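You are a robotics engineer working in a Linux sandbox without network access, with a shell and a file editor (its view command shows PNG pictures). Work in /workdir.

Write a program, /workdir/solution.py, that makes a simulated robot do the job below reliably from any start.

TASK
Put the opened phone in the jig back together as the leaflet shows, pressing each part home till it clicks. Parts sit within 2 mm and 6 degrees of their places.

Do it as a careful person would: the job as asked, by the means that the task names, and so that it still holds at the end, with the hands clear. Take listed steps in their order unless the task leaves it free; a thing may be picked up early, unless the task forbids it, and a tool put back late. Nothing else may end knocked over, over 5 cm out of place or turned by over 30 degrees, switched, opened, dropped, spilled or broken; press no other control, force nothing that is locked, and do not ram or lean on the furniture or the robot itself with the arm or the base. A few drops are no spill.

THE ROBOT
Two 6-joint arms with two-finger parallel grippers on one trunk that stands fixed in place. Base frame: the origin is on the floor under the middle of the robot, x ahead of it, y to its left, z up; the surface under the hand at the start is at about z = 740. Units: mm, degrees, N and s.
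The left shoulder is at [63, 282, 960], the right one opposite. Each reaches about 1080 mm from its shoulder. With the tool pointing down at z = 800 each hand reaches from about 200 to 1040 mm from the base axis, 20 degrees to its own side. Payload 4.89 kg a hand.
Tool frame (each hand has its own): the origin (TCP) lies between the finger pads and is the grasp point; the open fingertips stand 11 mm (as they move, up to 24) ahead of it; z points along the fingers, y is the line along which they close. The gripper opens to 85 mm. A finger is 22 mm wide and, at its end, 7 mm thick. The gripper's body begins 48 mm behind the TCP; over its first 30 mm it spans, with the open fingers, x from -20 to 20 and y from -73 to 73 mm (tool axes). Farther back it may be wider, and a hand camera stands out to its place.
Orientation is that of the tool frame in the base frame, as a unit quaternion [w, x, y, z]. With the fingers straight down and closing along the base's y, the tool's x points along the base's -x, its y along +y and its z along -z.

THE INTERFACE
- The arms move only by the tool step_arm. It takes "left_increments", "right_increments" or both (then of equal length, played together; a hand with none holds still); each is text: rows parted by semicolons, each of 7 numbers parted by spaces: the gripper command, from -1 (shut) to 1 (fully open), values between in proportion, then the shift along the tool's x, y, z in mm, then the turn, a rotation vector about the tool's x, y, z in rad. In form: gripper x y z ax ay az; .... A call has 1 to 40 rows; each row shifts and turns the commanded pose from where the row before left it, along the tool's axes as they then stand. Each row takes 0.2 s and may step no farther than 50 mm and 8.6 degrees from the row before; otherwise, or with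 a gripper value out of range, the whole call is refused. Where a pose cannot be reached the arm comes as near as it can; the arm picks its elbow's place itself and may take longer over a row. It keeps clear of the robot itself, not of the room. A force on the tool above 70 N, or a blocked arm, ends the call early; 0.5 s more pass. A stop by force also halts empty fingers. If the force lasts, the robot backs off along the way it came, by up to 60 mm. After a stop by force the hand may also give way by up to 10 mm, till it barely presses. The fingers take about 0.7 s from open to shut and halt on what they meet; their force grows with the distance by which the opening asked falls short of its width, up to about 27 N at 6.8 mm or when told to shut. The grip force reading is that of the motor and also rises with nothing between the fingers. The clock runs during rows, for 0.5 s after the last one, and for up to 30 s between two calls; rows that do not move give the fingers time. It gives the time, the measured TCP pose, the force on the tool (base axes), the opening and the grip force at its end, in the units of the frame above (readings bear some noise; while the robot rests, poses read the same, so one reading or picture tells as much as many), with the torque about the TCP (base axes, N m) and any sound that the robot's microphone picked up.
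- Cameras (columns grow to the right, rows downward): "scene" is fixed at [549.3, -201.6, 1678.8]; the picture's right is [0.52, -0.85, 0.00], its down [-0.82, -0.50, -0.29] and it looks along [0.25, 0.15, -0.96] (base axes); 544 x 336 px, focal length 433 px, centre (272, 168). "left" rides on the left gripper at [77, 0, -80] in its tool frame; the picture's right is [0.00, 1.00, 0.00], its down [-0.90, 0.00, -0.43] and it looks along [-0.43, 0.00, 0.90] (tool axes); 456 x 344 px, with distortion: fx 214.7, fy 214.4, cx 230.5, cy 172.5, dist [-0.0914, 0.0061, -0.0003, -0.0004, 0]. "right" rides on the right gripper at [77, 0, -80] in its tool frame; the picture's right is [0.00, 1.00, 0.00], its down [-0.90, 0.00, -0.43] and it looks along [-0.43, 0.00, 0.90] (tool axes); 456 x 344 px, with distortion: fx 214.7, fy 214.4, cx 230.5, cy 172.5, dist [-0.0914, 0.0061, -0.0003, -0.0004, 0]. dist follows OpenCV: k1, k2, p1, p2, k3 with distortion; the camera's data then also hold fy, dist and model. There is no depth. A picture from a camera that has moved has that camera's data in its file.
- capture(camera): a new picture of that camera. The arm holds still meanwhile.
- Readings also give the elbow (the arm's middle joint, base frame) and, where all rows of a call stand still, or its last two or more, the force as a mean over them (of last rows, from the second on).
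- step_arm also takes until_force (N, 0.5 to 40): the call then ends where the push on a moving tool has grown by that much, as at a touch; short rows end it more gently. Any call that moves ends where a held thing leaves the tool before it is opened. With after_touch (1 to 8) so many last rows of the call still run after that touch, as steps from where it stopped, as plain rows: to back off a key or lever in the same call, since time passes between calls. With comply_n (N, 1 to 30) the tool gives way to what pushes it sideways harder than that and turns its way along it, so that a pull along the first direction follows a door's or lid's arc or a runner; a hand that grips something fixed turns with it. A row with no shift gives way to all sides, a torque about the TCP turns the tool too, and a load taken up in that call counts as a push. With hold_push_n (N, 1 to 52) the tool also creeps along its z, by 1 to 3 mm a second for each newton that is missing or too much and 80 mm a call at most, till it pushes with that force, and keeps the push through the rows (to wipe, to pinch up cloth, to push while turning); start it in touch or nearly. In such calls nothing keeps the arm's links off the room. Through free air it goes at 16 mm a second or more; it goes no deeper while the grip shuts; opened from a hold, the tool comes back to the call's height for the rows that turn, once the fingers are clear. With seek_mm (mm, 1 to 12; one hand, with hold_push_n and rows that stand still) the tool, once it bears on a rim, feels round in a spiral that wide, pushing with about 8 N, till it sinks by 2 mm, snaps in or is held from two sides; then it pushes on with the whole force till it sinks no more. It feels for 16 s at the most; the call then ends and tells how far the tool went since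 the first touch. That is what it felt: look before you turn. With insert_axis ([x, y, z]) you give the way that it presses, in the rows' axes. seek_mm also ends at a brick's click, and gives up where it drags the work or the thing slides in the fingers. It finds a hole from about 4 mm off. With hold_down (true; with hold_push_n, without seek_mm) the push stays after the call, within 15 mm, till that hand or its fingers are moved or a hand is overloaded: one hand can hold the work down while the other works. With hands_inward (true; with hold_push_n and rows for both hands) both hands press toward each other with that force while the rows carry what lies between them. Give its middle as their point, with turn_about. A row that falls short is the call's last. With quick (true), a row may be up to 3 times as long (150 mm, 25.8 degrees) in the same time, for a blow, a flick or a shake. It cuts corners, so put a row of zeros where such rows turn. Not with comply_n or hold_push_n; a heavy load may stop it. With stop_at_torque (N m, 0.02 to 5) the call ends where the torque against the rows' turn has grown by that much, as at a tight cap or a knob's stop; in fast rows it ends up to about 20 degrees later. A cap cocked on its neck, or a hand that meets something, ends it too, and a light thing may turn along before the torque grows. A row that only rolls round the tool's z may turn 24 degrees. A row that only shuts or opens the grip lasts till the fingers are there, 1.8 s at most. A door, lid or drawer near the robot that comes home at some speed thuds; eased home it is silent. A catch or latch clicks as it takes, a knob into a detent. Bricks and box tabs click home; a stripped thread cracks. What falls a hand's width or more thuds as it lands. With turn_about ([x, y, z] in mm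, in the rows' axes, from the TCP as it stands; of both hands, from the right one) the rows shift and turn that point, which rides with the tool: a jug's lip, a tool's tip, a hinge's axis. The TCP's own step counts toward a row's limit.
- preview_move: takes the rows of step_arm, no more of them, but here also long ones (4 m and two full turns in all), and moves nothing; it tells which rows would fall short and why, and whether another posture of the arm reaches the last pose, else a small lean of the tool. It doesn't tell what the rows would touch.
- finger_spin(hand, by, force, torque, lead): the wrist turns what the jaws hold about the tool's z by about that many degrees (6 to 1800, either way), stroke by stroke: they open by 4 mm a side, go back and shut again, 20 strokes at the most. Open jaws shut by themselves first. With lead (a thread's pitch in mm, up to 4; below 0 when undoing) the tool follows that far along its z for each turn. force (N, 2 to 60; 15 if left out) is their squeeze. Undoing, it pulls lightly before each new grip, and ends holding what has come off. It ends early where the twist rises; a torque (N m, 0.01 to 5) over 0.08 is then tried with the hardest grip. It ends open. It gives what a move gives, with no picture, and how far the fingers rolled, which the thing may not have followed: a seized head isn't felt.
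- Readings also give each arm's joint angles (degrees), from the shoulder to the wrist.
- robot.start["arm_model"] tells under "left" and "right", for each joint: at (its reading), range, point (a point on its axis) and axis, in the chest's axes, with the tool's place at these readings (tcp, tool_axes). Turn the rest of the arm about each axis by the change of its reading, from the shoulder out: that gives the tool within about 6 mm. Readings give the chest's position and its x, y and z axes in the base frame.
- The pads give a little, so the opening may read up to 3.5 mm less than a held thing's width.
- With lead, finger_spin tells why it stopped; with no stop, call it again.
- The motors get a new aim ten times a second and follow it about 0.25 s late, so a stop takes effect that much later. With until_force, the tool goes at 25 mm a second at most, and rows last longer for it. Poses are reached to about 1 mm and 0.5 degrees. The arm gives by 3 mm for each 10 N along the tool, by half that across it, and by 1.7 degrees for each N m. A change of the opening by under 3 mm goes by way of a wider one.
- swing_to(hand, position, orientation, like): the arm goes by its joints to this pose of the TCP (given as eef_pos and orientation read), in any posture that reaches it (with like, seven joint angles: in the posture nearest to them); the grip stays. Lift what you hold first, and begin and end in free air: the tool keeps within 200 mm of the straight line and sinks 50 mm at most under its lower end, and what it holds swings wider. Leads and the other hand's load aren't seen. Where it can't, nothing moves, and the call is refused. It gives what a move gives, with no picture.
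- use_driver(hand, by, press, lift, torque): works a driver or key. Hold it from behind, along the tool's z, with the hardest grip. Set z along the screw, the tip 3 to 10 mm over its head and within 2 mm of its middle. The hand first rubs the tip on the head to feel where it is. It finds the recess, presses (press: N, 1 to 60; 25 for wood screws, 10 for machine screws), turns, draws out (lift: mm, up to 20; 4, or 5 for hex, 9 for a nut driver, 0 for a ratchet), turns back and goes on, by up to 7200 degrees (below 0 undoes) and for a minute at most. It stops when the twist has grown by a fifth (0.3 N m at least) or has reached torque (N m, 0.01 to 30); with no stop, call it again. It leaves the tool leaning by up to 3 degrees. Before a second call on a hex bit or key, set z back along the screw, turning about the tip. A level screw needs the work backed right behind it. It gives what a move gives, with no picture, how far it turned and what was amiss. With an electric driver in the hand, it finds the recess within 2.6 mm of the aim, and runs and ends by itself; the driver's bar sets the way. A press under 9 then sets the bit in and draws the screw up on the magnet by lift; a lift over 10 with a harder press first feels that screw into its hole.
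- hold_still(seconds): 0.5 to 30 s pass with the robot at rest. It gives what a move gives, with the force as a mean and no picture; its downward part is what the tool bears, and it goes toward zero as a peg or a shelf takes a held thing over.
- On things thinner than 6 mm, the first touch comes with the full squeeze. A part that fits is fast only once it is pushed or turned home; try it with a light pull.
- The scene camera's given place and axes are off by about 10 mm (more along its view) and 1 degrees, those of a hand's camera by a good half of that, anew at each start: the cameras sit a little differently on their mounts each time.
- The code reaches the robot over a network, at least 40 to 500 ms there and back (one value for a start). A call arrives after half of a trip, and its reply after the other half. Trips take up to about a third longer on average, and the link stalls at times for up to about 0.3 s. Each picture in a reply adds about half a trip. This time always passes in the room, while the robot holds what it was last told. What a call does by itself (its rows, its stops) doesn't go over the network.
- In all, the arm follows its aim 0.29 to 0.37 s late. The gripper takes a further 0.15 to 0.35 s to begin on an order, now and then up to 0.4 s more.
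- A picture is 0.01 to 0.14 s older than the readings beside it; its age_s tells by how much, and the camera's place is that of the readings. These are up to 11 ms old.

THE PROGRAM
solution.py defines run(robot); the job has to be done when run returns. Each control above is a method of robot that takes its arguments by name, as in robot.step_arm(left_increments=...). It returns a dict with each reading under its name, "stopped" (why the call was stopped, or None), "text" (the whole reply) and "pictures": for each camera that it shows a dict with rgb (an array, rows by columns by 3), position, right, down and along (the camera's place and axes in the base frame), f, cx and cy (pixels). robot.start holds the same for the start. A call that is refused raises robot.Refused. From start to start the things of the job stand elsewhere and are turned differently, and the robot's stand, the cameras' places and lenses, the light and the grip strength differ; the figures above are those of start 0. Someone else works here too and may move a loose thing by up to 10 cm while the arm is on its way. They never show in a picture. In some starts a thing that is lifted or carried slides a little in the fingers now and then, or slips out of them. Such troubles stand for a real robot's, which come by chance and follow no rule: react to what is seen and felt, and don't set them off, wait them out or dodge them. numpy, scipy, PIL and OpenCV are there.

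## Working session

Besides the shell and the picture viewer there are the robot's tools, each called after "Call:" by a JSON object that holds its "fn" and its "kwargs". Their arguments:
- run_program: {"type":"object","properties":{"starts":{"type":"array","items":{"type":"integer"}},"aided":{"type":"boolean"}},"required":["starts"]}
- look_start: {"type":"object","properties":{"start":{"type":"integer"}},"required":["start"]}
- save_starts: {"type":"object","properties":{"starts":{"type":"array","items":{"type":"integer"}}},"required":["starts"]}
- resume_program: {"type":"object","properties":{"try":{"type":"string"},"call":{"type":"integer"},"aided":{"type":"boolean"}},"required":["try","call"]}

Start 0 reads:
time_s: 0.0
left_eef_pos: [660.2, 299.6, 1007.2]
left_orientation: [0.0, 0.0, 1.0, 0.0]
left_ft_force: [0.8, -0.6, -0.2]
left_moment: [-0.01, 0.03, 0.0]
left_opening: 85.0
left_grasp_force: 0.0
left_joint angles: [-1.3, 16.9, 0.0, 90.6, 107.4, 90.0, -1.3]
left_elbow: [184.4, 416.4, 1365.1]
right_eef_pos: [645.9, -219.2, 1006.4]
right_orientation: [0.0, 0.0, 1.0, 0.0]
right_ft_force: [0.3, -0.6, -0.2]
right_moment: [0.0, 0.0, -0.01]
right_opening: 84.9
right_grasp_force: 0.0
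right_joint angles: [6.4, 17.8, 0.0, 89.4, 107.2, 90.0, 6.4]
right_elbow: [187.2, -397.7, 1361.4]
chest position: [0.1, 0.2, 960.0]
chest axes: [[1.0, -0.0002, 0.0], [0.0002, 1.0, 0.0], [0.0, 0.0, 1.0]]
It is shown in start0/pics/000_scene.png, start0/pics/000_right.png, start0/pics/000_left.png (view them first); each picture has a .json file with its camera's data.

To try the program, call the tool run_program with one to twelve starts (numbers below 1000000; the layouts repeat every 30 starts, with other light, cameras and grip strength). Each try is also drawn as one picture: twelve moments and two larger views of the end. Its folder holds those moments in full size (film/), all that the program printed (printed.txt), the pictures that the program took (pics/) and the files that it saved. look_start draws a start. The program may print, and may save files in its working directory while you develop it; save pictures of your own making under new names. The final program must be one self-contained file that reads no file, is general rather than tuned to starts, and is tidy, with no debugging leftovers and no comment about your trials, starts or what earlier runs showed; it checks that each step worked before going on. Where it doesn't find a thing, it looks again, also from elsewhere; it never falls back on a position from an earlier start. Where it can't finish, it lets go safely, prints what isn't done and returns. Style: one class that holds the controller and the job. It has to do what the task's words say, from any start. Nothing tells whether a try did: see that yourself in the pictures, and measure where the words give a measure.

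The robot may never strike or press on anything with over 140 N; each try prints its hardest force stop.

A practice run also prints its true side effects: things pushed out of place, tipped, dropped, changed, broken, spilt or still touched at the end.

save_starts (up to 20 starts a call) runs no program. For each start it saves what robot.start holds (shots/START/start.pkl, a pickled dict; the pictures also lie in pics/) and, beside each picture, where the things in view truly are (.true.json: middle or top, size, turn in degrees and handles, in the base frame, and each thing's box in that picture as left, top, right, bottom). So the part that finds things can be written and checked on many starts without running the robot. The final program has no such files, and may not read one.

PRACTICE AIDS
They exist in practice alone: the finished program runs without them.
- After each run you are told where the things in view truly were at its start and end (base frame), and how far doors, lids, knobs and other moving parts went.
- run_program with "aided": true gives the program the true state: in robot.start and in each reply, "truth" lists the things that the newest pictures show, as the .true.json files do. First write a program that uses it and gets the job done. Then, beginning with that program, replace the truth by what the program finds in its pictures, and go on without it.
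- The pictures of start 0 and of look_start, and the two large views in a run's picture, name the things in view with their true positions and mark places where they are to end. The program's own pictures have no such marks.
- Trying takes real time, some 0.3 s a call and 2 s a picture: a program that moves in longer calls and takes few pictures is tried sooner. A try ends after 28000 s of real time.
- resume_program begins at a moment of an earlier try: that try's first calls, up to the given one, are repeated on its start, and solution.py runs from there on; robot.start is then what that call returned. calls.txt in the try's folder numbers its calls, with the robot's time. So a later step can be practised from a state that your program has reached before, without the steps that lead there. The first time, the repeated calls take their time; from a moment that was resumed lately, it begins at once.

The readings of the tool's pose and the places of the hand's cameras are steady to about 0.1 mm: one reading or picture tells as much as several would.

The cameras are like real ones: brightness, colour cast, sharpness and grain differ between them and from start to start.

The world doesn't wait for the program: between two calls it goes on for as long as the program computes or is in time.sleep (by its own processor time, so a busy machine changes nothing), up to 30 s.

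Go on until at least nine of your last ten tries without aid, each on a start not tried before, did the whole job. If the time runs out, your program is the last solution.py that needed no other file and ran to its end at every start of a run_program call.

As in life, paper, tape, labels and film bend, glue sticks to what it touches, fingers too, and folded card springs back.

```bash
cd /workdir; ls -laR . | head -50; for f in start0/pics/*.json; do echo $f; cat $f; echo; done
```

```text
.:
total 16
drwxr-xr-x  4 agent agent 4096 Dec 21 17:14 .
drwxr-xr-x 22 root  root  4096 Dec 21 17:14 ..
drwxr-xr-x  2 agent agent 4096 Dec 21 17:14 pics
drwxr-xr-x  3 agent agent 4096 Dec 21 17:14 start0

./pics:
total 8
drwxr-xr-x 2 agent agent 4096 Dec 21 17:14 .
drwxr-xr-x 4 agent agent 4096 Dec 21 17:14 ..

./start0:
total 12
drwxr-xr-x 3 agent agent 4096 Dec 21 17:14 .
drwxr-xr-x 4 agent agent 4096 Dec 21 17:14 ..
drwxr-xr-x 2 agent agent 4096 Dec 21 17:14 pics

./start0/pics:
total 808
drwxr-xr-x 2 agent agent   4096 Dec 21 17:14 .
drwxr-xr-x 3 agent agent   4096 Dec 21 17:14 ..
-rw-r--r-- 1 agent agent    275 Jan  1  1970 000_left.json
-rw-r--r-- 1 agent agent 238269 Jan  1  1970 000_left.png
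-rw-r--r-- 1 agent agent    276 Jan  1  1970 000_right.json
-rw-r--r-- 1 agent agent 254355 Jan  1  1970 000_right.png
-rw-r--r-- 1 agent agent    196 Jan  1  1970 000_scene.json
-rw-r--r-- 1 agent agent 304153 Jan  1  1970 000_scene.png
start0/pics/000_left.json
{"position": [583.4, 300.0, 1086.9], "right": [0.0005, 1.0, -0.0007], "down": [0.9022, -0.0001, 0.4313], "along": [0.4313, -0.0009, -0.9022], "f": 214.7, "cx": 230.5, "cy": 172.5, "fy": 214.4, "dist": [-0.0914, 0.0061, -0.0003, -0.0004, 0], "model": "radial", "age_s": 0.062}
start0/pics/000_right.json
{"position": [568.3, -219.8, 1086.4], "right": [0.0006, 1.0, -0.0006], "down": [0.9025, -0.0002, 0.4308], "along": [0.4308, -0.0009, -0.9025], "f": 214.7, "cx": 230.5, "cy": 172.5, "fy": 214.4, "dist": [-0.0914, 0.0061, -0.0003, -0.0004, 0], "model": "radial", "age_s": 0.087}
start0/pics/000_scene.json
{"position": [549.3, -201.6, 1678.8], "right": [0.5203, -0.854, 0.0], "down": [-0.8168, -0.4976, -0.2918], "along": [0.2492, 0.1518, -0.9565], "f": 433.3, "cx": 272.0, "cy": 168.0, "age_s": 0.076}
```

View /workdir/start0/pics/000_scene.png

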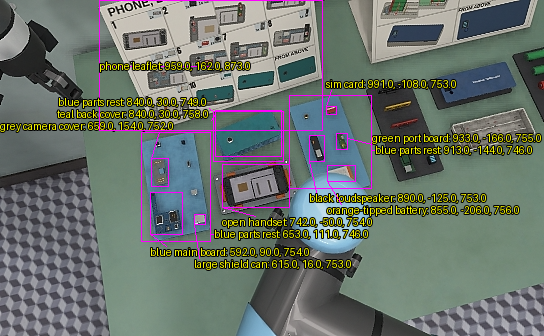

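View /workdir/start0/pics/000_right.png

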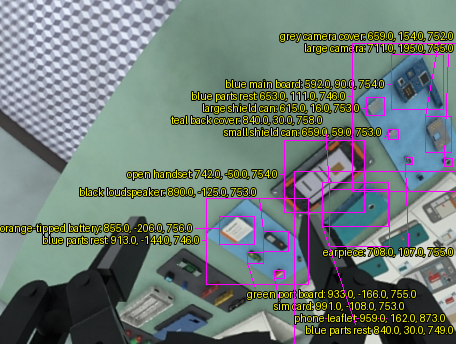

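View /workdir/start0/pics/000_left.png

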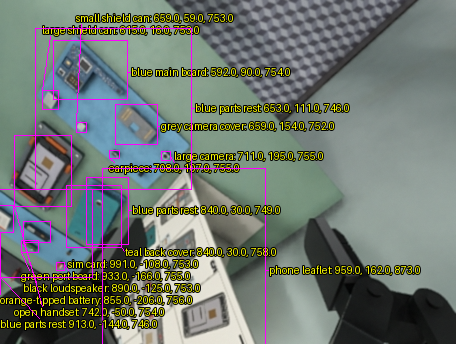

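Call:
{"fn": "save_starts", "kwargs": {"starts": [0,1,2,3,4,5,6,7,8,9,10,11,12,13,14,15,16,17,18,19]}}

```text
shots/0: start.pkl, pics/000_scene.true.json, pics/000_right.true.json, pics/000_left.true.json
shots/1: start.pkl, pics/000_scene.true.json, pics/000_right.true.json, pics/000_left.true.json
shots/2: start.pkl, pics/000_scene.true.json, pics/000_right.true.json, pics/000_left.true.json
shots/3: start.pkl, pics/000_scene.true.json, pics/000_right.true.json, pics/000_left.true.json
shots/4: start.pkl, pics/000_scene.true.json, pics/000_right.true.json, pics/000_left.true.json
shots/5: start.pkl, pics/000_scene.true.json, pics/000_right.true.json, pics/000_left.true.json
shots/6: start.pkl, pics/000_scene.true.json, pics/000_right.true.json, pics/000_left.true.json
shots/7: start.pkl, pics/000_scene.true.json, pics/000_right.true.json, pics/000_left.true.json
shots/8: start.pkl, pics/000_scene.true.json, pics/000_right.true.json, pics/000_left.true.json
shots/9: start.pkl, pics/000_scene.true.json, pics/000_right.true.json, pics/000_left.true.json
shots/10: start.pkl, pics/000_scene.true.json, pics/000_right.true.json, pics/000_left.true.json
shots/11: start.pkl, pics/000_scene.true.json, pics/000_right.true.json, pics/000_left.true.json
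shots/12: start.pkl, pics/000_scene.true.json, pics/000_right.true.json, pics/000_left.true.json
shots/13: start.pkl, pics/000_scene.true.json, pics/000_right.true.json, pics/000_left.true.json
shots/14: start.pkl, pics/000_scene.true.json, pics/000_right.true.json, pics/000_left.true.json
shots/15: start.pkl, pics/000_scene.true.json, pics/000_right.true.json, pics/000_left.true.json
shots/16: start.pkl, pics/000_scene.true.json, pics/000_right.true.json, pics/000_left.true.json
shots/17: start.pkl, pics/000_scene.true.json, pics/000_right.true.json, pics/000_left.true.json
shots/18: start.pkl, pics/000_scene.true.json, pics/000_right.true.json, pics/000_left.true.json
shots/19: start.pkl, pics/000_scene.true.json, pics/000_right.true.json, pics/000_left.true.json
```

```bash
cd /workdir; nproc; free -g; python3 -c "import cv2, scipy, numpy, PIL, sys; print(cv2.__version__, scipy.__version__, numpy.__version__, PIL.__version__, sys.version)"; pip list 2>/dev/null
```

```text
2
               total        used        free      shared  buff/cache   available
Mem:               3           0           3           0           0           3
Swap:              0           0           0
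4.12.0 1.16.1 2.3.5 12.3.0 3.13.15 (main, Aug  5 2026, 12:25:43) [GCC 15.3.0]
```

```bash
cd /workdir; ls -R shots/0; cat shots/0/pics/000_scene.true.json; echo; python3 -c "
import pickle
s=pickle.load(open('shots/0/start.pkl','rb'))
for k,v in s.items():
    if k=='pictures':
        for c,p in v.items(): print(c,{a:(b if a!='rgb' else b.shape) for a,b in p.items()})
    else: print(k,':',v)
"
```

```text
shots/0:
pics
start.pkl

shots/0/pics:
000_left.json
000_left.png
000_left.true.json
000_right.json
000_right.png
000_right.true.json
000_scene.json
000_scene.png
000_scene.true.json
{"time_s": 0.0, "things": [{"name": "earpiece", "centre": [708.0, 107.0, 755.0], "size": [6.0, 14.0, 3.0], "yaw": -47.0, "tilt": 0, "foot_top_z": [753.0, 756.0]}, {"name": "green port board", "centre": [933.0, -166.0, 755.0], "size": [14.0, 38.0, 4.0], "yaw": -43.0, "tilt": 0, "foot_top_z": [753.0, 756.0], "box": [336, 133, 347, 149]}, {"name": "blue main board", "centre": [592.0, 90.0, 754.0], "size": [95.0, 56.0, 3.0], "yaw": 43.0, "tilt": 0, "foot_top_z": [753.0, 756.0], "box": [150, 192, 182, 234]}, {"name": "large shield can", "centre": [615.0, 16.0, 753.0], "size": [22.0, 18.0, 2.0], "yaw": -47.0, "tilt": 0, "foot_top_z": [751.0, 754.0], "box": [194, 214, 205, 224]}, {"name": "small shield can", "centre": [659.0, 59.0, 753.0], "size": [13.0, 11.0, 2.0], "yaw": -47.0, "tilt": 0, "foot_top_z": [751.0, 754.0]}, {"name": "large camera", "centre": [711.0, 195.0, 755.0], "size": [11.0, 11.0, 4.0], "yaw": -47.0, "tilt": 0, "foot_top_z": [753.0, 757.0]}, {"name": "sim card", "centre": [991.0, -108.0, 753.0], "size": [22.0, 15.0, 1.0], "yaw": -43.0, "tilt": 0, "foot_top_z": [753.0, 754.0], "box": [326, 106, 336, 114]}, {"name": "grey camera cover", "centre": [659.0, 154.0, 752.0], "size":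 [30.0, 61.0, 4.0], "yaw": -47.0, "tilt": 0, "foot_top_z": [750.0, 754.0], "box": [151, 158, 168, 186]}, {"name": "black loudspeaker", "centre": [890.0, -125.0, 753.0], "size": [18.0, 61.0, 4.0], "yaw": -43.0, "tilt": 0, "foot_top_z": [751.0, 755.0], "box": [309, 135, 324, 161]}, {"name": "orange-tipped battery", "centre": [855.0, -206.0, 756.0], "size": [52.0, 44.0, 5.0], "yaw": 137.0, "tilt": 0, "foot_top_z": [753.0, 758.0], "box": [327, 165, 355, 181]}, {"name": "teal back cover", "centre": [840.0, 30.0, 758.0], "size": [140.0, 68.0, 5.0], "yaw": -36.0, "tilt": 0, "foot_top_z": [756.0, 761.0], "box": [215, 110, 281, 156]}, {"name": "open handset", "centre": [742.0, -50.0, 754.0], "size": [140.0, 68.0, 8.0], "yaw": -45.0, "tilt": 0, "foot_top_z": [750.0, 758.0], "box": [222, 164, 289, 207]}, {"name": "blue parts rest", "centre": [653.0, 111.0, 746.0], "size": [124.0, 236.0, 13.0], "yaw": -47.0, "tilt": 0, "foot_top_z": [740.0, 753.0], "box": [141, 132, 210, 241]}, {"name": "phone leaflet", "centre": [959.0, 162.0, 873.0], "size": [420.0, 193.0, 265.0], "yaw": -40.0, "tilt": 0, "foot_top_z": [740.0, 1005.0], "box": [99, 0, 322, 130]}, {"name": "blue parts rest", "centre": [913.0, -144.0, 746.0], "size": [124.0, 236.0, 13.0], "yaw": -43.0, "tilt": 0, "foot_top_z": [740.0, 753.0], "box": [289, 95, 371, 188]}, {"name": "blue parts rest", "centre": [840.0, 30.0, 749.0], "size": [150.0, 76.0, 19.0], "yaw": -36.0, "tilt": 0, "foot_top_z": [740.0, 759.0], "box": [213, 111, 283, 161]}]}
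stopped : None
text : time_s: 0.0
left_eef_pos: [660.2, 299.6, 1007.2]
left_orientation: [0.0, 0.0, 1.0, 0.0]
left_ft_force: [0.8, -0.6, -0.2]
left_moment: [-0.01, 0.03, 0.0]
left_opening: 85.0
left_grasp_force: 0.0
left_joint angles: [-1.3, 16.9, 0.0, 90.6, 107.4, 90.0, -1.3]
left_elbow: [184.4, 416.4, 1365.1]
right_eef_pos: [645.9, -219.2, 1006.4]
right_orientation: [0.0, 0.0, 1.0, 0.0]
right_ft_force: [0.3, -0.6, -0.2]
right_moment: [0.0, 0.0, -0.01]
right_opening: 84.9
right_grasp_force: 0.0
right_joint angles: [6.4, 17.8, 0.0, 89.4, 107.2, 90.0, 6.4]
right_elbow: [187.2, -397.7, 1361.4]
chest position: [0.1, 0.2, 960.0]
chest axes: [[1.0, -0.0002, 0.0], [0.0002, 1.0, 0.0], [0.0, 0.0, 1.0]]
time_s : 0.0
left_eef_pos : [660.2, 299.6, 1007.2]
left_orientation : [0.0, 0.0, 1.0, 0.0]
left_ft_force : [0.8, -0.6, -0.2]
left_moment : [-0.01, 0.03, 0.0]
left_opening : 85.0
left_grasp_force : 0.0
left_joint angles : [-1.3, 16.9, 0.0, 90.6, 107.4, 90.0, -1.3]
left_elbow : [184.4, 416.4, 1365.1]
right_eef_pos : [645.9, -219.2, 1006.4]
right_orientation : [0.0, 0.0, 1.0, 0.0]
right_ft_force : [0.3, -0.6, -0.2]
right_moment : [0.0, 0.0, -0.01]
right_opening : 84.9
right_grasp_force : 0.0
right_joint angles : [6.4, 17.8, 0.0, 89.4, 107.2, 90.0, 6.4]
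right_elbow : [187.2, -397.7, 1361.4]
chest position : [0.1, 0.2, 960.0]
chest axes : [[1.0, -0.0002, 0.0], [0.0002, 1.0, 0.0], [0.0, 0.0, 1.0]]
scene {'position': array([ 549.3, -201.6, 1678.8]), 'right': array([ 0.5203, -0.854 ,  0.    ]), 'down': array([-0.8168, -0.4976, -0.2918]), 'along': array([ 0.2492,  0.1518, -0.9565]), 'f': 433.3, 'cx': 272.0, 'cy': 168.0, 'age_s': 0.076, 'rgb': (336, 544, 3)}
right {'position': array([ 568.3, -219.8, 1086.4]), 'right': array([ 6.e-04,  1.e+00, -6.e-04]), 'down': array([ 9.025e-01, -2.000e-04,  4.308e-01]), 'along': array([ 4.308e-01, -9.000e-04, -9.025e-01]), 'f': 214.7, 'cx': 230.5, 'cy': 172.5, 'fy': 214.4, 'dist': array([-0.0914,  0.0061, -0.0003, -0.0004,  0.    ]), 'model': 'radial', 'age_s': 0.087, 'rgb': (344, 456, 3)}
left {'position': array([ 583.4,  300. , 1086.9]), 'right': array([ 5.e-04,  1.e+00, -7.e-04]), 'down': array([ 9.022e-01, -1.000e-04,  4.313e-01]), 'along': array([ 4.313e-01, -9.000e-04, -9.022e-01]), 'f': 214.7, 'cx': 230.5, 'cy': 172.5, 'fy': 214.4, 'dist': array([-0.0914,  0.0061, -0.0003, -0.0004,  0.    ]), 'model': 'radial', 'age_s': 0.062, 'rgb': (344, 456, 3)}
arm_model : {'left': {'at': [-1.31, 16.86, 0.0, 90.56, 107.42, 90.0, -1.32], 'range': [[-170.0, 170.0], [-95.0, 112.0], [0.0, 0.0], [2.0, 164.0], [-66.0, 273.0], [-170.0, 170.0], [-175.0, 175.0]], 'point': [[60.0, 420.0, 0.0], [63.2, 282.0, 0.0], [63.2, 282.0, 0.0], [183.4, 415.8, 406.7], [557.3, 424.4, 289.4], [560.2, 297.4, 289.4], [660.2, 299.7, 189.4]], 'axis': [[0.0, 0.0, -1.0], [-0.0228, 0.9997, 0.0], [0.0, 0.0, 0.0], [-0.0228, 0.9997, 0.0], [0.0228, -0.9997, 0.0], [0.9997, 0.0228, 0.0001], [-0.0001, 0.0, 1.0]], 'slides': [False, False, False, False, False, False, False], 'tcp': [660.2, 299.7, 47.3], 'tool_axes': [[-1.0, 0.0002, -0.0001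], [0.0002, 1.0, 0.0], [0.0001, 0.0, -1.0]]}, 'right': {'at': [6.42, 17.85, 0.0, 89.36, 107.21, 90.0, 6.43], 'range': [[-170.0, 170.0], [-95.0, 112.0], [0.0, 0.0], [2.0, 164.0], [-66.0, 273.0], [-170.0, 170.0], [-175.0, 175.0]], 'point': [[60.0, -420.0, 0.0], [44.6, -282.9, 0.0], [44.6, -282.9, 0.0], [188.7, -398.5, 404.5], [560.8, -356.6, 288.6], [546.6, -230.4, 288.6], [645.9, -219.2, 188.6]], 'axis': [[0.0, 0.0, 1.0], [-0.1119, 0.9937, 0.0], [0.0, 0.0, 0.0], [-0.1119, 0.9937, 0.0], [0.1119, -0.9937, 0.0], [-0.9937, -0.1119, 0.0], [0.0, 0.0, -1.0]], 'slides': [False, False, False, False, False, False, False], 'tcp': [645.9, -219.2, 46.5], 'tool_axes': [[-1.0, 0.0001, 0.0], [0.0001, 1.0, 0.0], [0.0, 0.0, -1.0]]}}
```

Call:
{"fn": "save_starts", "kwargs": {"starts": [20,21,22,23,24,25,26,27,28,29]}}

```text
shots/20: start.pkl, pics/000_scene.true.json, pics/000_right.true.json, pics/000_left.true.json
shots/21: start.pkl, pics/000_scene.true.json, pics/000_right.true.json, pics/000_left.true.json
shots/22: start.pkl, pics/000_scene.true.json, pics/000_right.true.json, pics/000_left.true.json
shots/23: start.pkl, pics/000_scene.true.json, pics/000_right.true.json, pics/000_left.true.json
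shots/24: start.pkl, pics/000_scene.true.json, pics/000_right.true.json, pics/000_left.true.json
shots/25: start.pkl, pics/000_scene.true.json, pics/000_right.true.json, pics/000_left.true.json
shots/26: start.pkl, pics/000_scene.true.json, pics/000_right.true.json, pics/000_left.true.json
shots/27: start.pkl, pics/000_scene.true.json, pics/000_right.true.json, pics/000_left.true.json
shots/28: start.pkl, pics/000_scene.true.json, pics/000_right.true.json, pics/000_left.true.json
shots/29: start.pkl, pics/000_scene.true.json, pics/000_right.true.json, pics/000_left.true.json
```

```bash
cd /workdir; mkdir -p tmp; python3 -c "
import pickle,json,numpy as np
from PIL import Image,ImageDraw
for g in range(3):
    im=Image.new('RGB',(544*3,336*4))
    for i in range(10):
        k=g*10+i
        s=pickle.load(open(f'shots/{k}/start.pkl','rb'))
        p=Image.fromarray(s['pictures']['scene']['rgb'])
        ImageDraw.Draw(p).text((4,4),str(k),fill=(255,0,0))
        im.paste(p,((i%3)*544,(i//3)*336))
    im.save(f'tmp/scenes{g}.png')
for k in range(30):
    th={}
    print('---',k)
    allt=[]
    for c in ['scene','left','right']:
        for t in json.load(open(f'shots/{k}/pics/000_{c}.true.json'))['things']:
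            key=(t['name'],tuple(t['centre']))
            if key not in th: th[key]=t
    for key,t in sorted(th.items()):
        if k<4: print('  ',t['name'],t['centre'],t['size'],t['yaw'],t['foot_top_z'])
    if k>=4: print([ (t['name']) for key,t in sorted(th.items())])
"
```

```text
--- 0
   black loudspeaker [890.0, -125.0, 753.0] [18.0, 61.0, 4.0] -43.0 [751.0, 755.0]
   blue main board [592.0, 90.0, 754.0] [95.0, 56.0, 3.0] 43.0 [753.0, 756.0]
   blue parts rest [653.0, 111.0, 746.0] [124.0, 236.0, 13.0] -47.0 [740.0, 753.0]
   blue parts rest [840.0, 30.0, 749.0] [150.0, 76.0, 19.0] -36.0 [740.0, 759.0]
   blue parts rest [913.0, -144.0, 746.0] [124.0, 236.0, 13.0] -43.0 [740.0, 753.0]
   earpiece [708.0, 107.0, 755.0] [6.0, 14.0, 3.0] -47.0 [753.0, 756.0]
   green port board [933.0, -166.0, 755.0] [14.0, 38.0, 4.0] -43.0 [753.0, 756.0]
   grey camera cover [659.0, 154.0, 752.0] [30.0, 61.0, 4.0] -47.0 [750.0, 754.0]
   large camera [711.0, 195.0, 755.0] [11.0, 11.0, 4.0] -47.0 [753.0, 757.0]
   large shield can [615.0, 16.0, 753.0] [22.0, 18.0, 2.0] -47.0 [751.0, 754.0]
   open handset [742.0, -50.0, 754.0] [140.0, 68.0, 8.0] -45.0 [750.0, 758.0]
   orange-tipped battery [855.0, -206.0, 756.0] [52.0, 44.0, 5.0] 137.0 [753.0, 758.0]
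   phone leaflet [959.0, 162.0, 873.0] [420.0, 193.0, 265.0] -40.0 [740.0, 1005.0]
   sim card [991.0, -108.0, 753.0] [22.0, 15.0, 1.0] -43.0 [753.0, 754.0]
   small shield can [659.0, 59.0, 753.0] [13.0, 11.0, 2.0] -47.0 [751.0, 754.0]
   teal back cover [840.0, 30.0, 758.0] [140.0, 68.0, 5.0] -36.0 [756.0, 761.0]
--- 1
   black loudspeaker [856.0, -178.0, 753.0] [18.0, 61.0, 4.0] -44.0 [751.0, 755.0]
   blue main board [517.0, 57.0, 754.0] [95.0, 56.0, 3.0] 62.0 [753.0, 756.0]
   blue parts rest [567.0, 97.0, 746.0] [124.0, 236.0, 13.0] -28.0 [740.0, 753.0]
   blue parts rest [879.0, -198.0, 746.0] [124.0, 236.0, 13.0] -44.0 [740.0, 753.0]
   earpiece [620.0, 113.0, 755.0] [6.0, 14.0, 3.0] -28.0 [753.0, 756.0]
   green port board [899.0, -220.0, 755.0] [14.0, 38.0, 4.0] -44.0 [753.0, 756.0]
   grey camera cover [558.0, 140.0, 752.0] [30.0, 61.0, 4.0] -28.0 [750.0, 754.0]
   large camera [594.0, 196.0, 755.0] [11.0, 11.0, 4.0] -28.0 [753.0, 757.0]
   large shield can [564.0, -5.0, 753.0] [22.0, 18.0, 2.0] -28.0 [751.0, 754.0]
   open handset [742.0, -50.0, 754.0] [140.0, 68.0, 8.0] -45.0 [750.0, 758.0]
   orange-tipped battery [819.0, -259.0, 756.0] [52.0, 44.0, 5.0] 136.0 [753.0, 758.0]
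   phone leaflet [988.0, 137.0, 873.0] [420.0, 193.0, 265.0] -48.0 [740.0, 1005.0]
   sim card [958.0, -163.0, 753.0] [22.0, 15.0, 1.0] -44.0 [753.0, 754.0]
   small camera [642.0, 162.0, 755.0] [8.0, 8.0, 4.0] -28.0 [753.0, 757.0]
   small shield can [591.0, 51.0, 753.0] [13.0, 11.0, 2.0] -28.0 [751.0, 754.0]
   teal back cover [847.0, 16.0, 758.0] [140.0, 68.0, 5.0] -44.0 [756.0, 761.0]
--- 2
   black loudspeaker [899.0, -154.0, 753.0] [18.0, 61.0, 4.0] -42.0 [751.0, 755.0]
   blue main board [501.0, 111.0, 754.0] [95.0, 56.0, 3.0] 23.0 [753.0, 756.0]
   blue parts rest [565.0, 110.0, 746.0] [124.0, 236.0, 13.0] -67.0 [740.0, 753.0]
   blue parts rest [922.0, -173.0, 746.0] [124.0, 236.0, 13.0] -42.0 [740.0, 753.0]
   charger board [967.0, -313.0, 757.0] [23.0, 60.0, 9.0] -45.0 [753.0, 762.0]
   earpiece [615.0, 88.0, 755.0] [6.0, 14.0, 3.0] -67.0 [753.0, 756.0]
   green port board [943.0, -195.0, 755.0] [14.0, 38.0, 4.0] -42.0 [753.0, 756.0]
   grey camera cover [585.0, 149.0, 752.0] [30.0, 61.0, 4.0] -67.0 [750.0, 754.0]
   large camera [648.0, 169.0, 755.0] [11.0, 11.0, 4.0] -67.0 [753.0, 757.0]
   large shield can [497.0, 33.0, 753.0] [22.0, 18.0, 2.0] -67.0 [751.0, 754.0]
   open handset [742.0, -50.0, 754.0] [140.0, 68.0, 8.0] -45.0 [750.0, 758.0]
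   orange-tipped battery [866.0, -236.0, 756.0] [52.0, 44.0, 5.0] 138.0 [753.0, 758.0]
   sim card [1000.0, -135.0, 753.0] [22.0, 15.0, 1.0] -42.0 [753.0, 754.0]
   small camera [663.0, 113.0, 755.0] [8.0, 8.0, 4.0] -67.0 [753.0, 757.0]
   small shield can [553.0, 59.0, 753.0] [13.0, 11.0, 2.0] -67.0 [751.0, 754.0]
   teal back cover [855.0, 4.0, 758.0] [140.0, 68.0, 5.0] -52.0 [756.0, 761.0]
--- 3
   black loudspeaker [856.0, -176.0, 753.0] [18.0, 61.0, 4.0] -32.0 [751.0, 755.0]
   blue main board [528.0, 83.0, 754.0] [95.0, 56.0, 3.0] 52.0 [753.0, 756.0]
   blue parts rest [585.0, 114.0, 746.0] [124.0, 236.0, 13.0] -38.0 [740.0, 753.0]
   blue parts rest [789.0, 63.0, 749.0] [150.0, 76.0, 19.0] -38.0 [740.0, 759.0]
   blue parts rest [882.0, -191.0, 746.0] [124.0, 236.0, 13.0] -32.0 [740.0, 753.0]
   earpiece [640.0, 119.0, 755.0] [6.0, 14.0, 3.0] -38.0 [753.0, 756.0]
   green port board [907.0, -208.0, 755.0] [14.0, 38.0, 4.0] -32.0 [753.0, 756.0]
   grey camera cover [583.0, 158.0, 752.0] [30.0, 61.0, 4.0] -38.0 [750.0, 754.0]
   large camera [629.0, 206.0, 755.0] [11.0, 11.0, 4.0] -38.0 [753.0, 757.0]
   large shield can [563.0, 14.0, 753.0] [22.0, 18.0, 2.0] -38.0 [751.0, 754.0]
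   orange-tipped battery [837.0, -263.0, 756.0] [52.0, 44.0, 5.0] 148.0 [753.0, 758.0]
   phone leaflet [981.0, 127.0, 873.0] [420.0, 193.0, 265.0] -45.0 [740.0, 1005.0]
   sim card [952.0, -140.0, 753.0] [22.0, 15.0, 1.0] -32.0 [753.0, 754.0]
   small camera [669.0, 164.0, 755.0] [8.0, 8.0, 4.0] -38.0 [753.0, 757.0]
   small shield can [599.0, 64.0, 753.0] [13.0, 11.0, 2.0] -38.0 [751.0, 754.0]
   teal back cover [789.0, 63.0, 758.0] [140.0, 68.0, 5.0] -38.0 [756.0, 761.0]
--- 4
['black loudspeaker', 'blue main board', 'blue parts rest', 'blue parts rest', 'earpiece', 'green port board', 'grey camera cover', 'large camera', 'large shield can', 'open handset', 'orange-tipped battery', 'sim card', 'small shield can', 'teal back cover']
--- 5
['black loudspeaker', 'blue main board', 'blue parts rest', 'blue parts rest', 'charger board', 'earpiece', 'green port board', 'grey camera cover', 'large camera', 'large shield can', 'open handset', 'orange-tipped battery', 'phone leaflet', 'sim card', 'small shield can', 'teal back cover']
--- 6
['black loudspeaker', 'blue main board', 'blue parts rest', 'blue parts rest', 'earpiece', 'green port board', 'grey camera cover', 'large camera', 'large shield can', 'open handset', 'orange-tipped battery', 'phone leaflet', 'sim card', 'small shield can', 'teal back cover']
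--- 7
['black loudspeaker', 'blue main board', 'blue parts rest', 'blue parts rest', 'charger board', 'earpiece', 'green port board', 'grey camera cover', 'large camera', 'large shield can', 'open handset', 'orange-tipped battery', 'sim card', 'small camera', 'small shield can', 'teal back cover']
--- 8
['black loudspeaker', 'blue main board', 'blue parts rest', 'blue parts rest', 'earpiece', 'green port board', 'grey camera cover', 'large camera', 'large shield can', 'open handset', 'orange-tipped battery', 'phone leaflet', 'sim card', 'small camera', 'small shield can', 'teal back cover']
--- 9
['black loudspeaker', 'blue main board', 'blue parts rest', 'blue parts rest', 'blue parts rest', 'earpiece', 'green port board', 'grey camera cover', 'large camera', 'large shield can', 'open handset', 'orange-tipped battery', 'sim card', 'small shield can', 'teal back cover']
--- 10
['black loudspeaker', 'blue main board', 'blue parts rest', 'blue parts rest', 'charger board', 'earpiece', 'green port board', 'grey camera cover', 'large camera', 'large shield can', 'open handset', 'orange-tipped battery', 'phone leaflet', 'sim card', 'small shield can', 'teal back cover']
--- 11
['black loudspeaker', 'blue main board', 'blue parts rest', 'blue parts rest', 'blue parts rest', 'earpiece', 'green port board', 'grey camera cover', 'large camera', 'large shield can', 'open handset', 'orange-tipped battery', 'phone leaflet', 'sim card', 'small shield can', 'teal back cover']
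--- 12
['black loudspeaker', 'blue main board', 'blue parts rest', 'blue parts rest', 'earpiece', 'green port board', 'grey camera cover', 'large camera', 'large shield can', 'open handset', 'orange-tipped battery', 'phone leaflet', 'sim card', 'small shield can', 'teal back cover']
--- 13
['black loudspeaker', 'blue main board', 'blue parts rest', 'green port board', 'grey camera cover', 'large camera', 'large shield can', 'open handset', 'orange-tipped battery', 'sim card', 'small shield can', 'teal back cover']
--- 14
['black loudspeaker', 'blue main board', 'blue parts rest', 'blue parts rest', 'charger board', 'earpiece', 'green port board', 'grey camera cover', 'large camera', 'large shield can', 'open handset', 'orange-tipped battery', 'sim card', 'small camera', 'small shield can', 'teal back cover']
--- 15
['black loudspeaker', 'blue main board', 'blue parts rest', 'blue parts rest', 'blue parts rest', 'earpiece', 'green port board', 'grey camera cover', 'large camera', 'large shield can', 'open handset', 'orange-tipped battery', 'phone leaflet', 'sim card', 'small shield can', 'teal back cover']
--- 16
['black loudspeaker', 'blue main board', 'blue parts rest', 'blue parts rest', 'earpiece', 'green port board', 'grey camera cover', 'large camera', 'large shield can', 'open handset', 'orange-tipped battery', 'phone leaflet', 'sim card', 'small camera', 'small shield can', 'teal back cover']
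--- 17
['black loudspeaker', 'blue main board', 'blue parts rest', 'earpiece', 'green port board', 'grey camera cover', 'large camera', 'large shield can', 'open handset', 'orange-tipped battery', 'sim card', 'small shield can', 'teal back cover']
--- 18
['black loudspeaker', 'blue main board', 'blue parts rest', 'blue parts rest', 'blue parts rest', 'earpiece', 'green port board', 'grey camera cover', 'large camera', 'large shield can', 'open handset', 'orange-tipped battery', 'phone leaflet', 'sim card', 'small shield can', 'teal back cover']
--- 19
['black loudspeaker', 'blue main board', 'blue parts rest', 'blue parts rest', 'earpiece', 'green port board', 'grey camera cover', 'large camera', 'large shield can', 'open handset', 'orange-tipped battery', 'phone leaflet', 'sim card', 'small camera', 'small shield can', 'teal back cover']
--- 20
['black loudspeaker', 'blue main board', 'blue parts rest', 'blue parts rest', 'green port board', 'grey camera cover', 'large camera', 'large shield can', 'open handset', 'orange-tipped battery', 'sim card', 'small shield can', 'teal back cover']
--- 21
['black loudspeaker', 'blue main board', 'blue parts rest', 'blue parts rest', 'charger board', 'earpiece', 'green port board', 'grey camera cover', 'large camera', 'large shield can', 'open handset', 'orange-tipped battery', 'sim card', 'small shield can', 'teal back cover']
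--- 22
['black loudspeaker', 'blue main board', 'blue parts rest', 'blue parts rest', 'earpiece', 'green port board', 'grey camera cover', 'large camera', 'large shield can', 'open handset', 'orange-tipped battery', 'phone leaflet', 'sim card', 'small camera', 'small shield can', 'teal back cover']
--- 23
['black loudspeaker', 'blue main board', 'blue parts rest', 'blue parts rest', 'charger board', 'green port board', 'grey camera cover', 'large shield can', 'level display', 'open handset', 'orange-tipped battery', 'sim card', 'small shield can', 'teal back cover']
--- 24
['black loudspeaker', 'blue main board', 'blue parts rest', 'blue parts rest', 'earpiece', 'green port board', 'grey camera cover', 'large camera', 'large shield can', 'open handset', 'orange-tipped battery', 'phone leaflet', 'sim card', 'small camera', 'small shield can', 'teal back cover']
--- 25
['black loudspeaker', 'blue main board', 'blue parts rest', 'blue parts rest', 'charger board', 'earpiece', 'green port board', 'grey camera cover', 'large camera', 'large shield can', 'open handset', 'orange-tipped battery', 'phone leaflet', 'sim card', 'small shield can', 'teal back cover']
--- 26
['black loudspeaker', 'black parts rest', 'blue main board', 'blue parts rest', 'blue parts rest', 'charger board', 'green port board', 'grey camera cover', 'large camera', 'large shield can', 'level display', 'open handset', 'orange-tipped battery', 'sim card', 'small shield can', 'teal back cover']
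--- 27
['black loudspeaker', 'blue main board', 'blue parts rest', 'blue parts rest', 'blue parts rest', 'earpiece', 'green port board', 'grey camera cover', 'large camera', 'large shield can', 'open handset', 'orange-tipped battery', 'sim card', 'small shield can', 'teal back cover']
--- 28
['black loudspeaker', 'blue main board', 'blue parts rest', 'blue parts rest', 'green port board', 'grey camera cover', 'large camera', 'large shield can', 'open handset', 'orange-tipped battery', 'sim card', 'small shield can', 'teal back cover']
--- 29
['black loudspeaker', 'blue main board', 'blue parts rest', 'green port board', 'grey camera cover', 'large camera', 'large shield can', 'open handset', 'orange-tipped battery', 'phone leaflet', 'sim card', 'small shield can', 'teal back cover']
```

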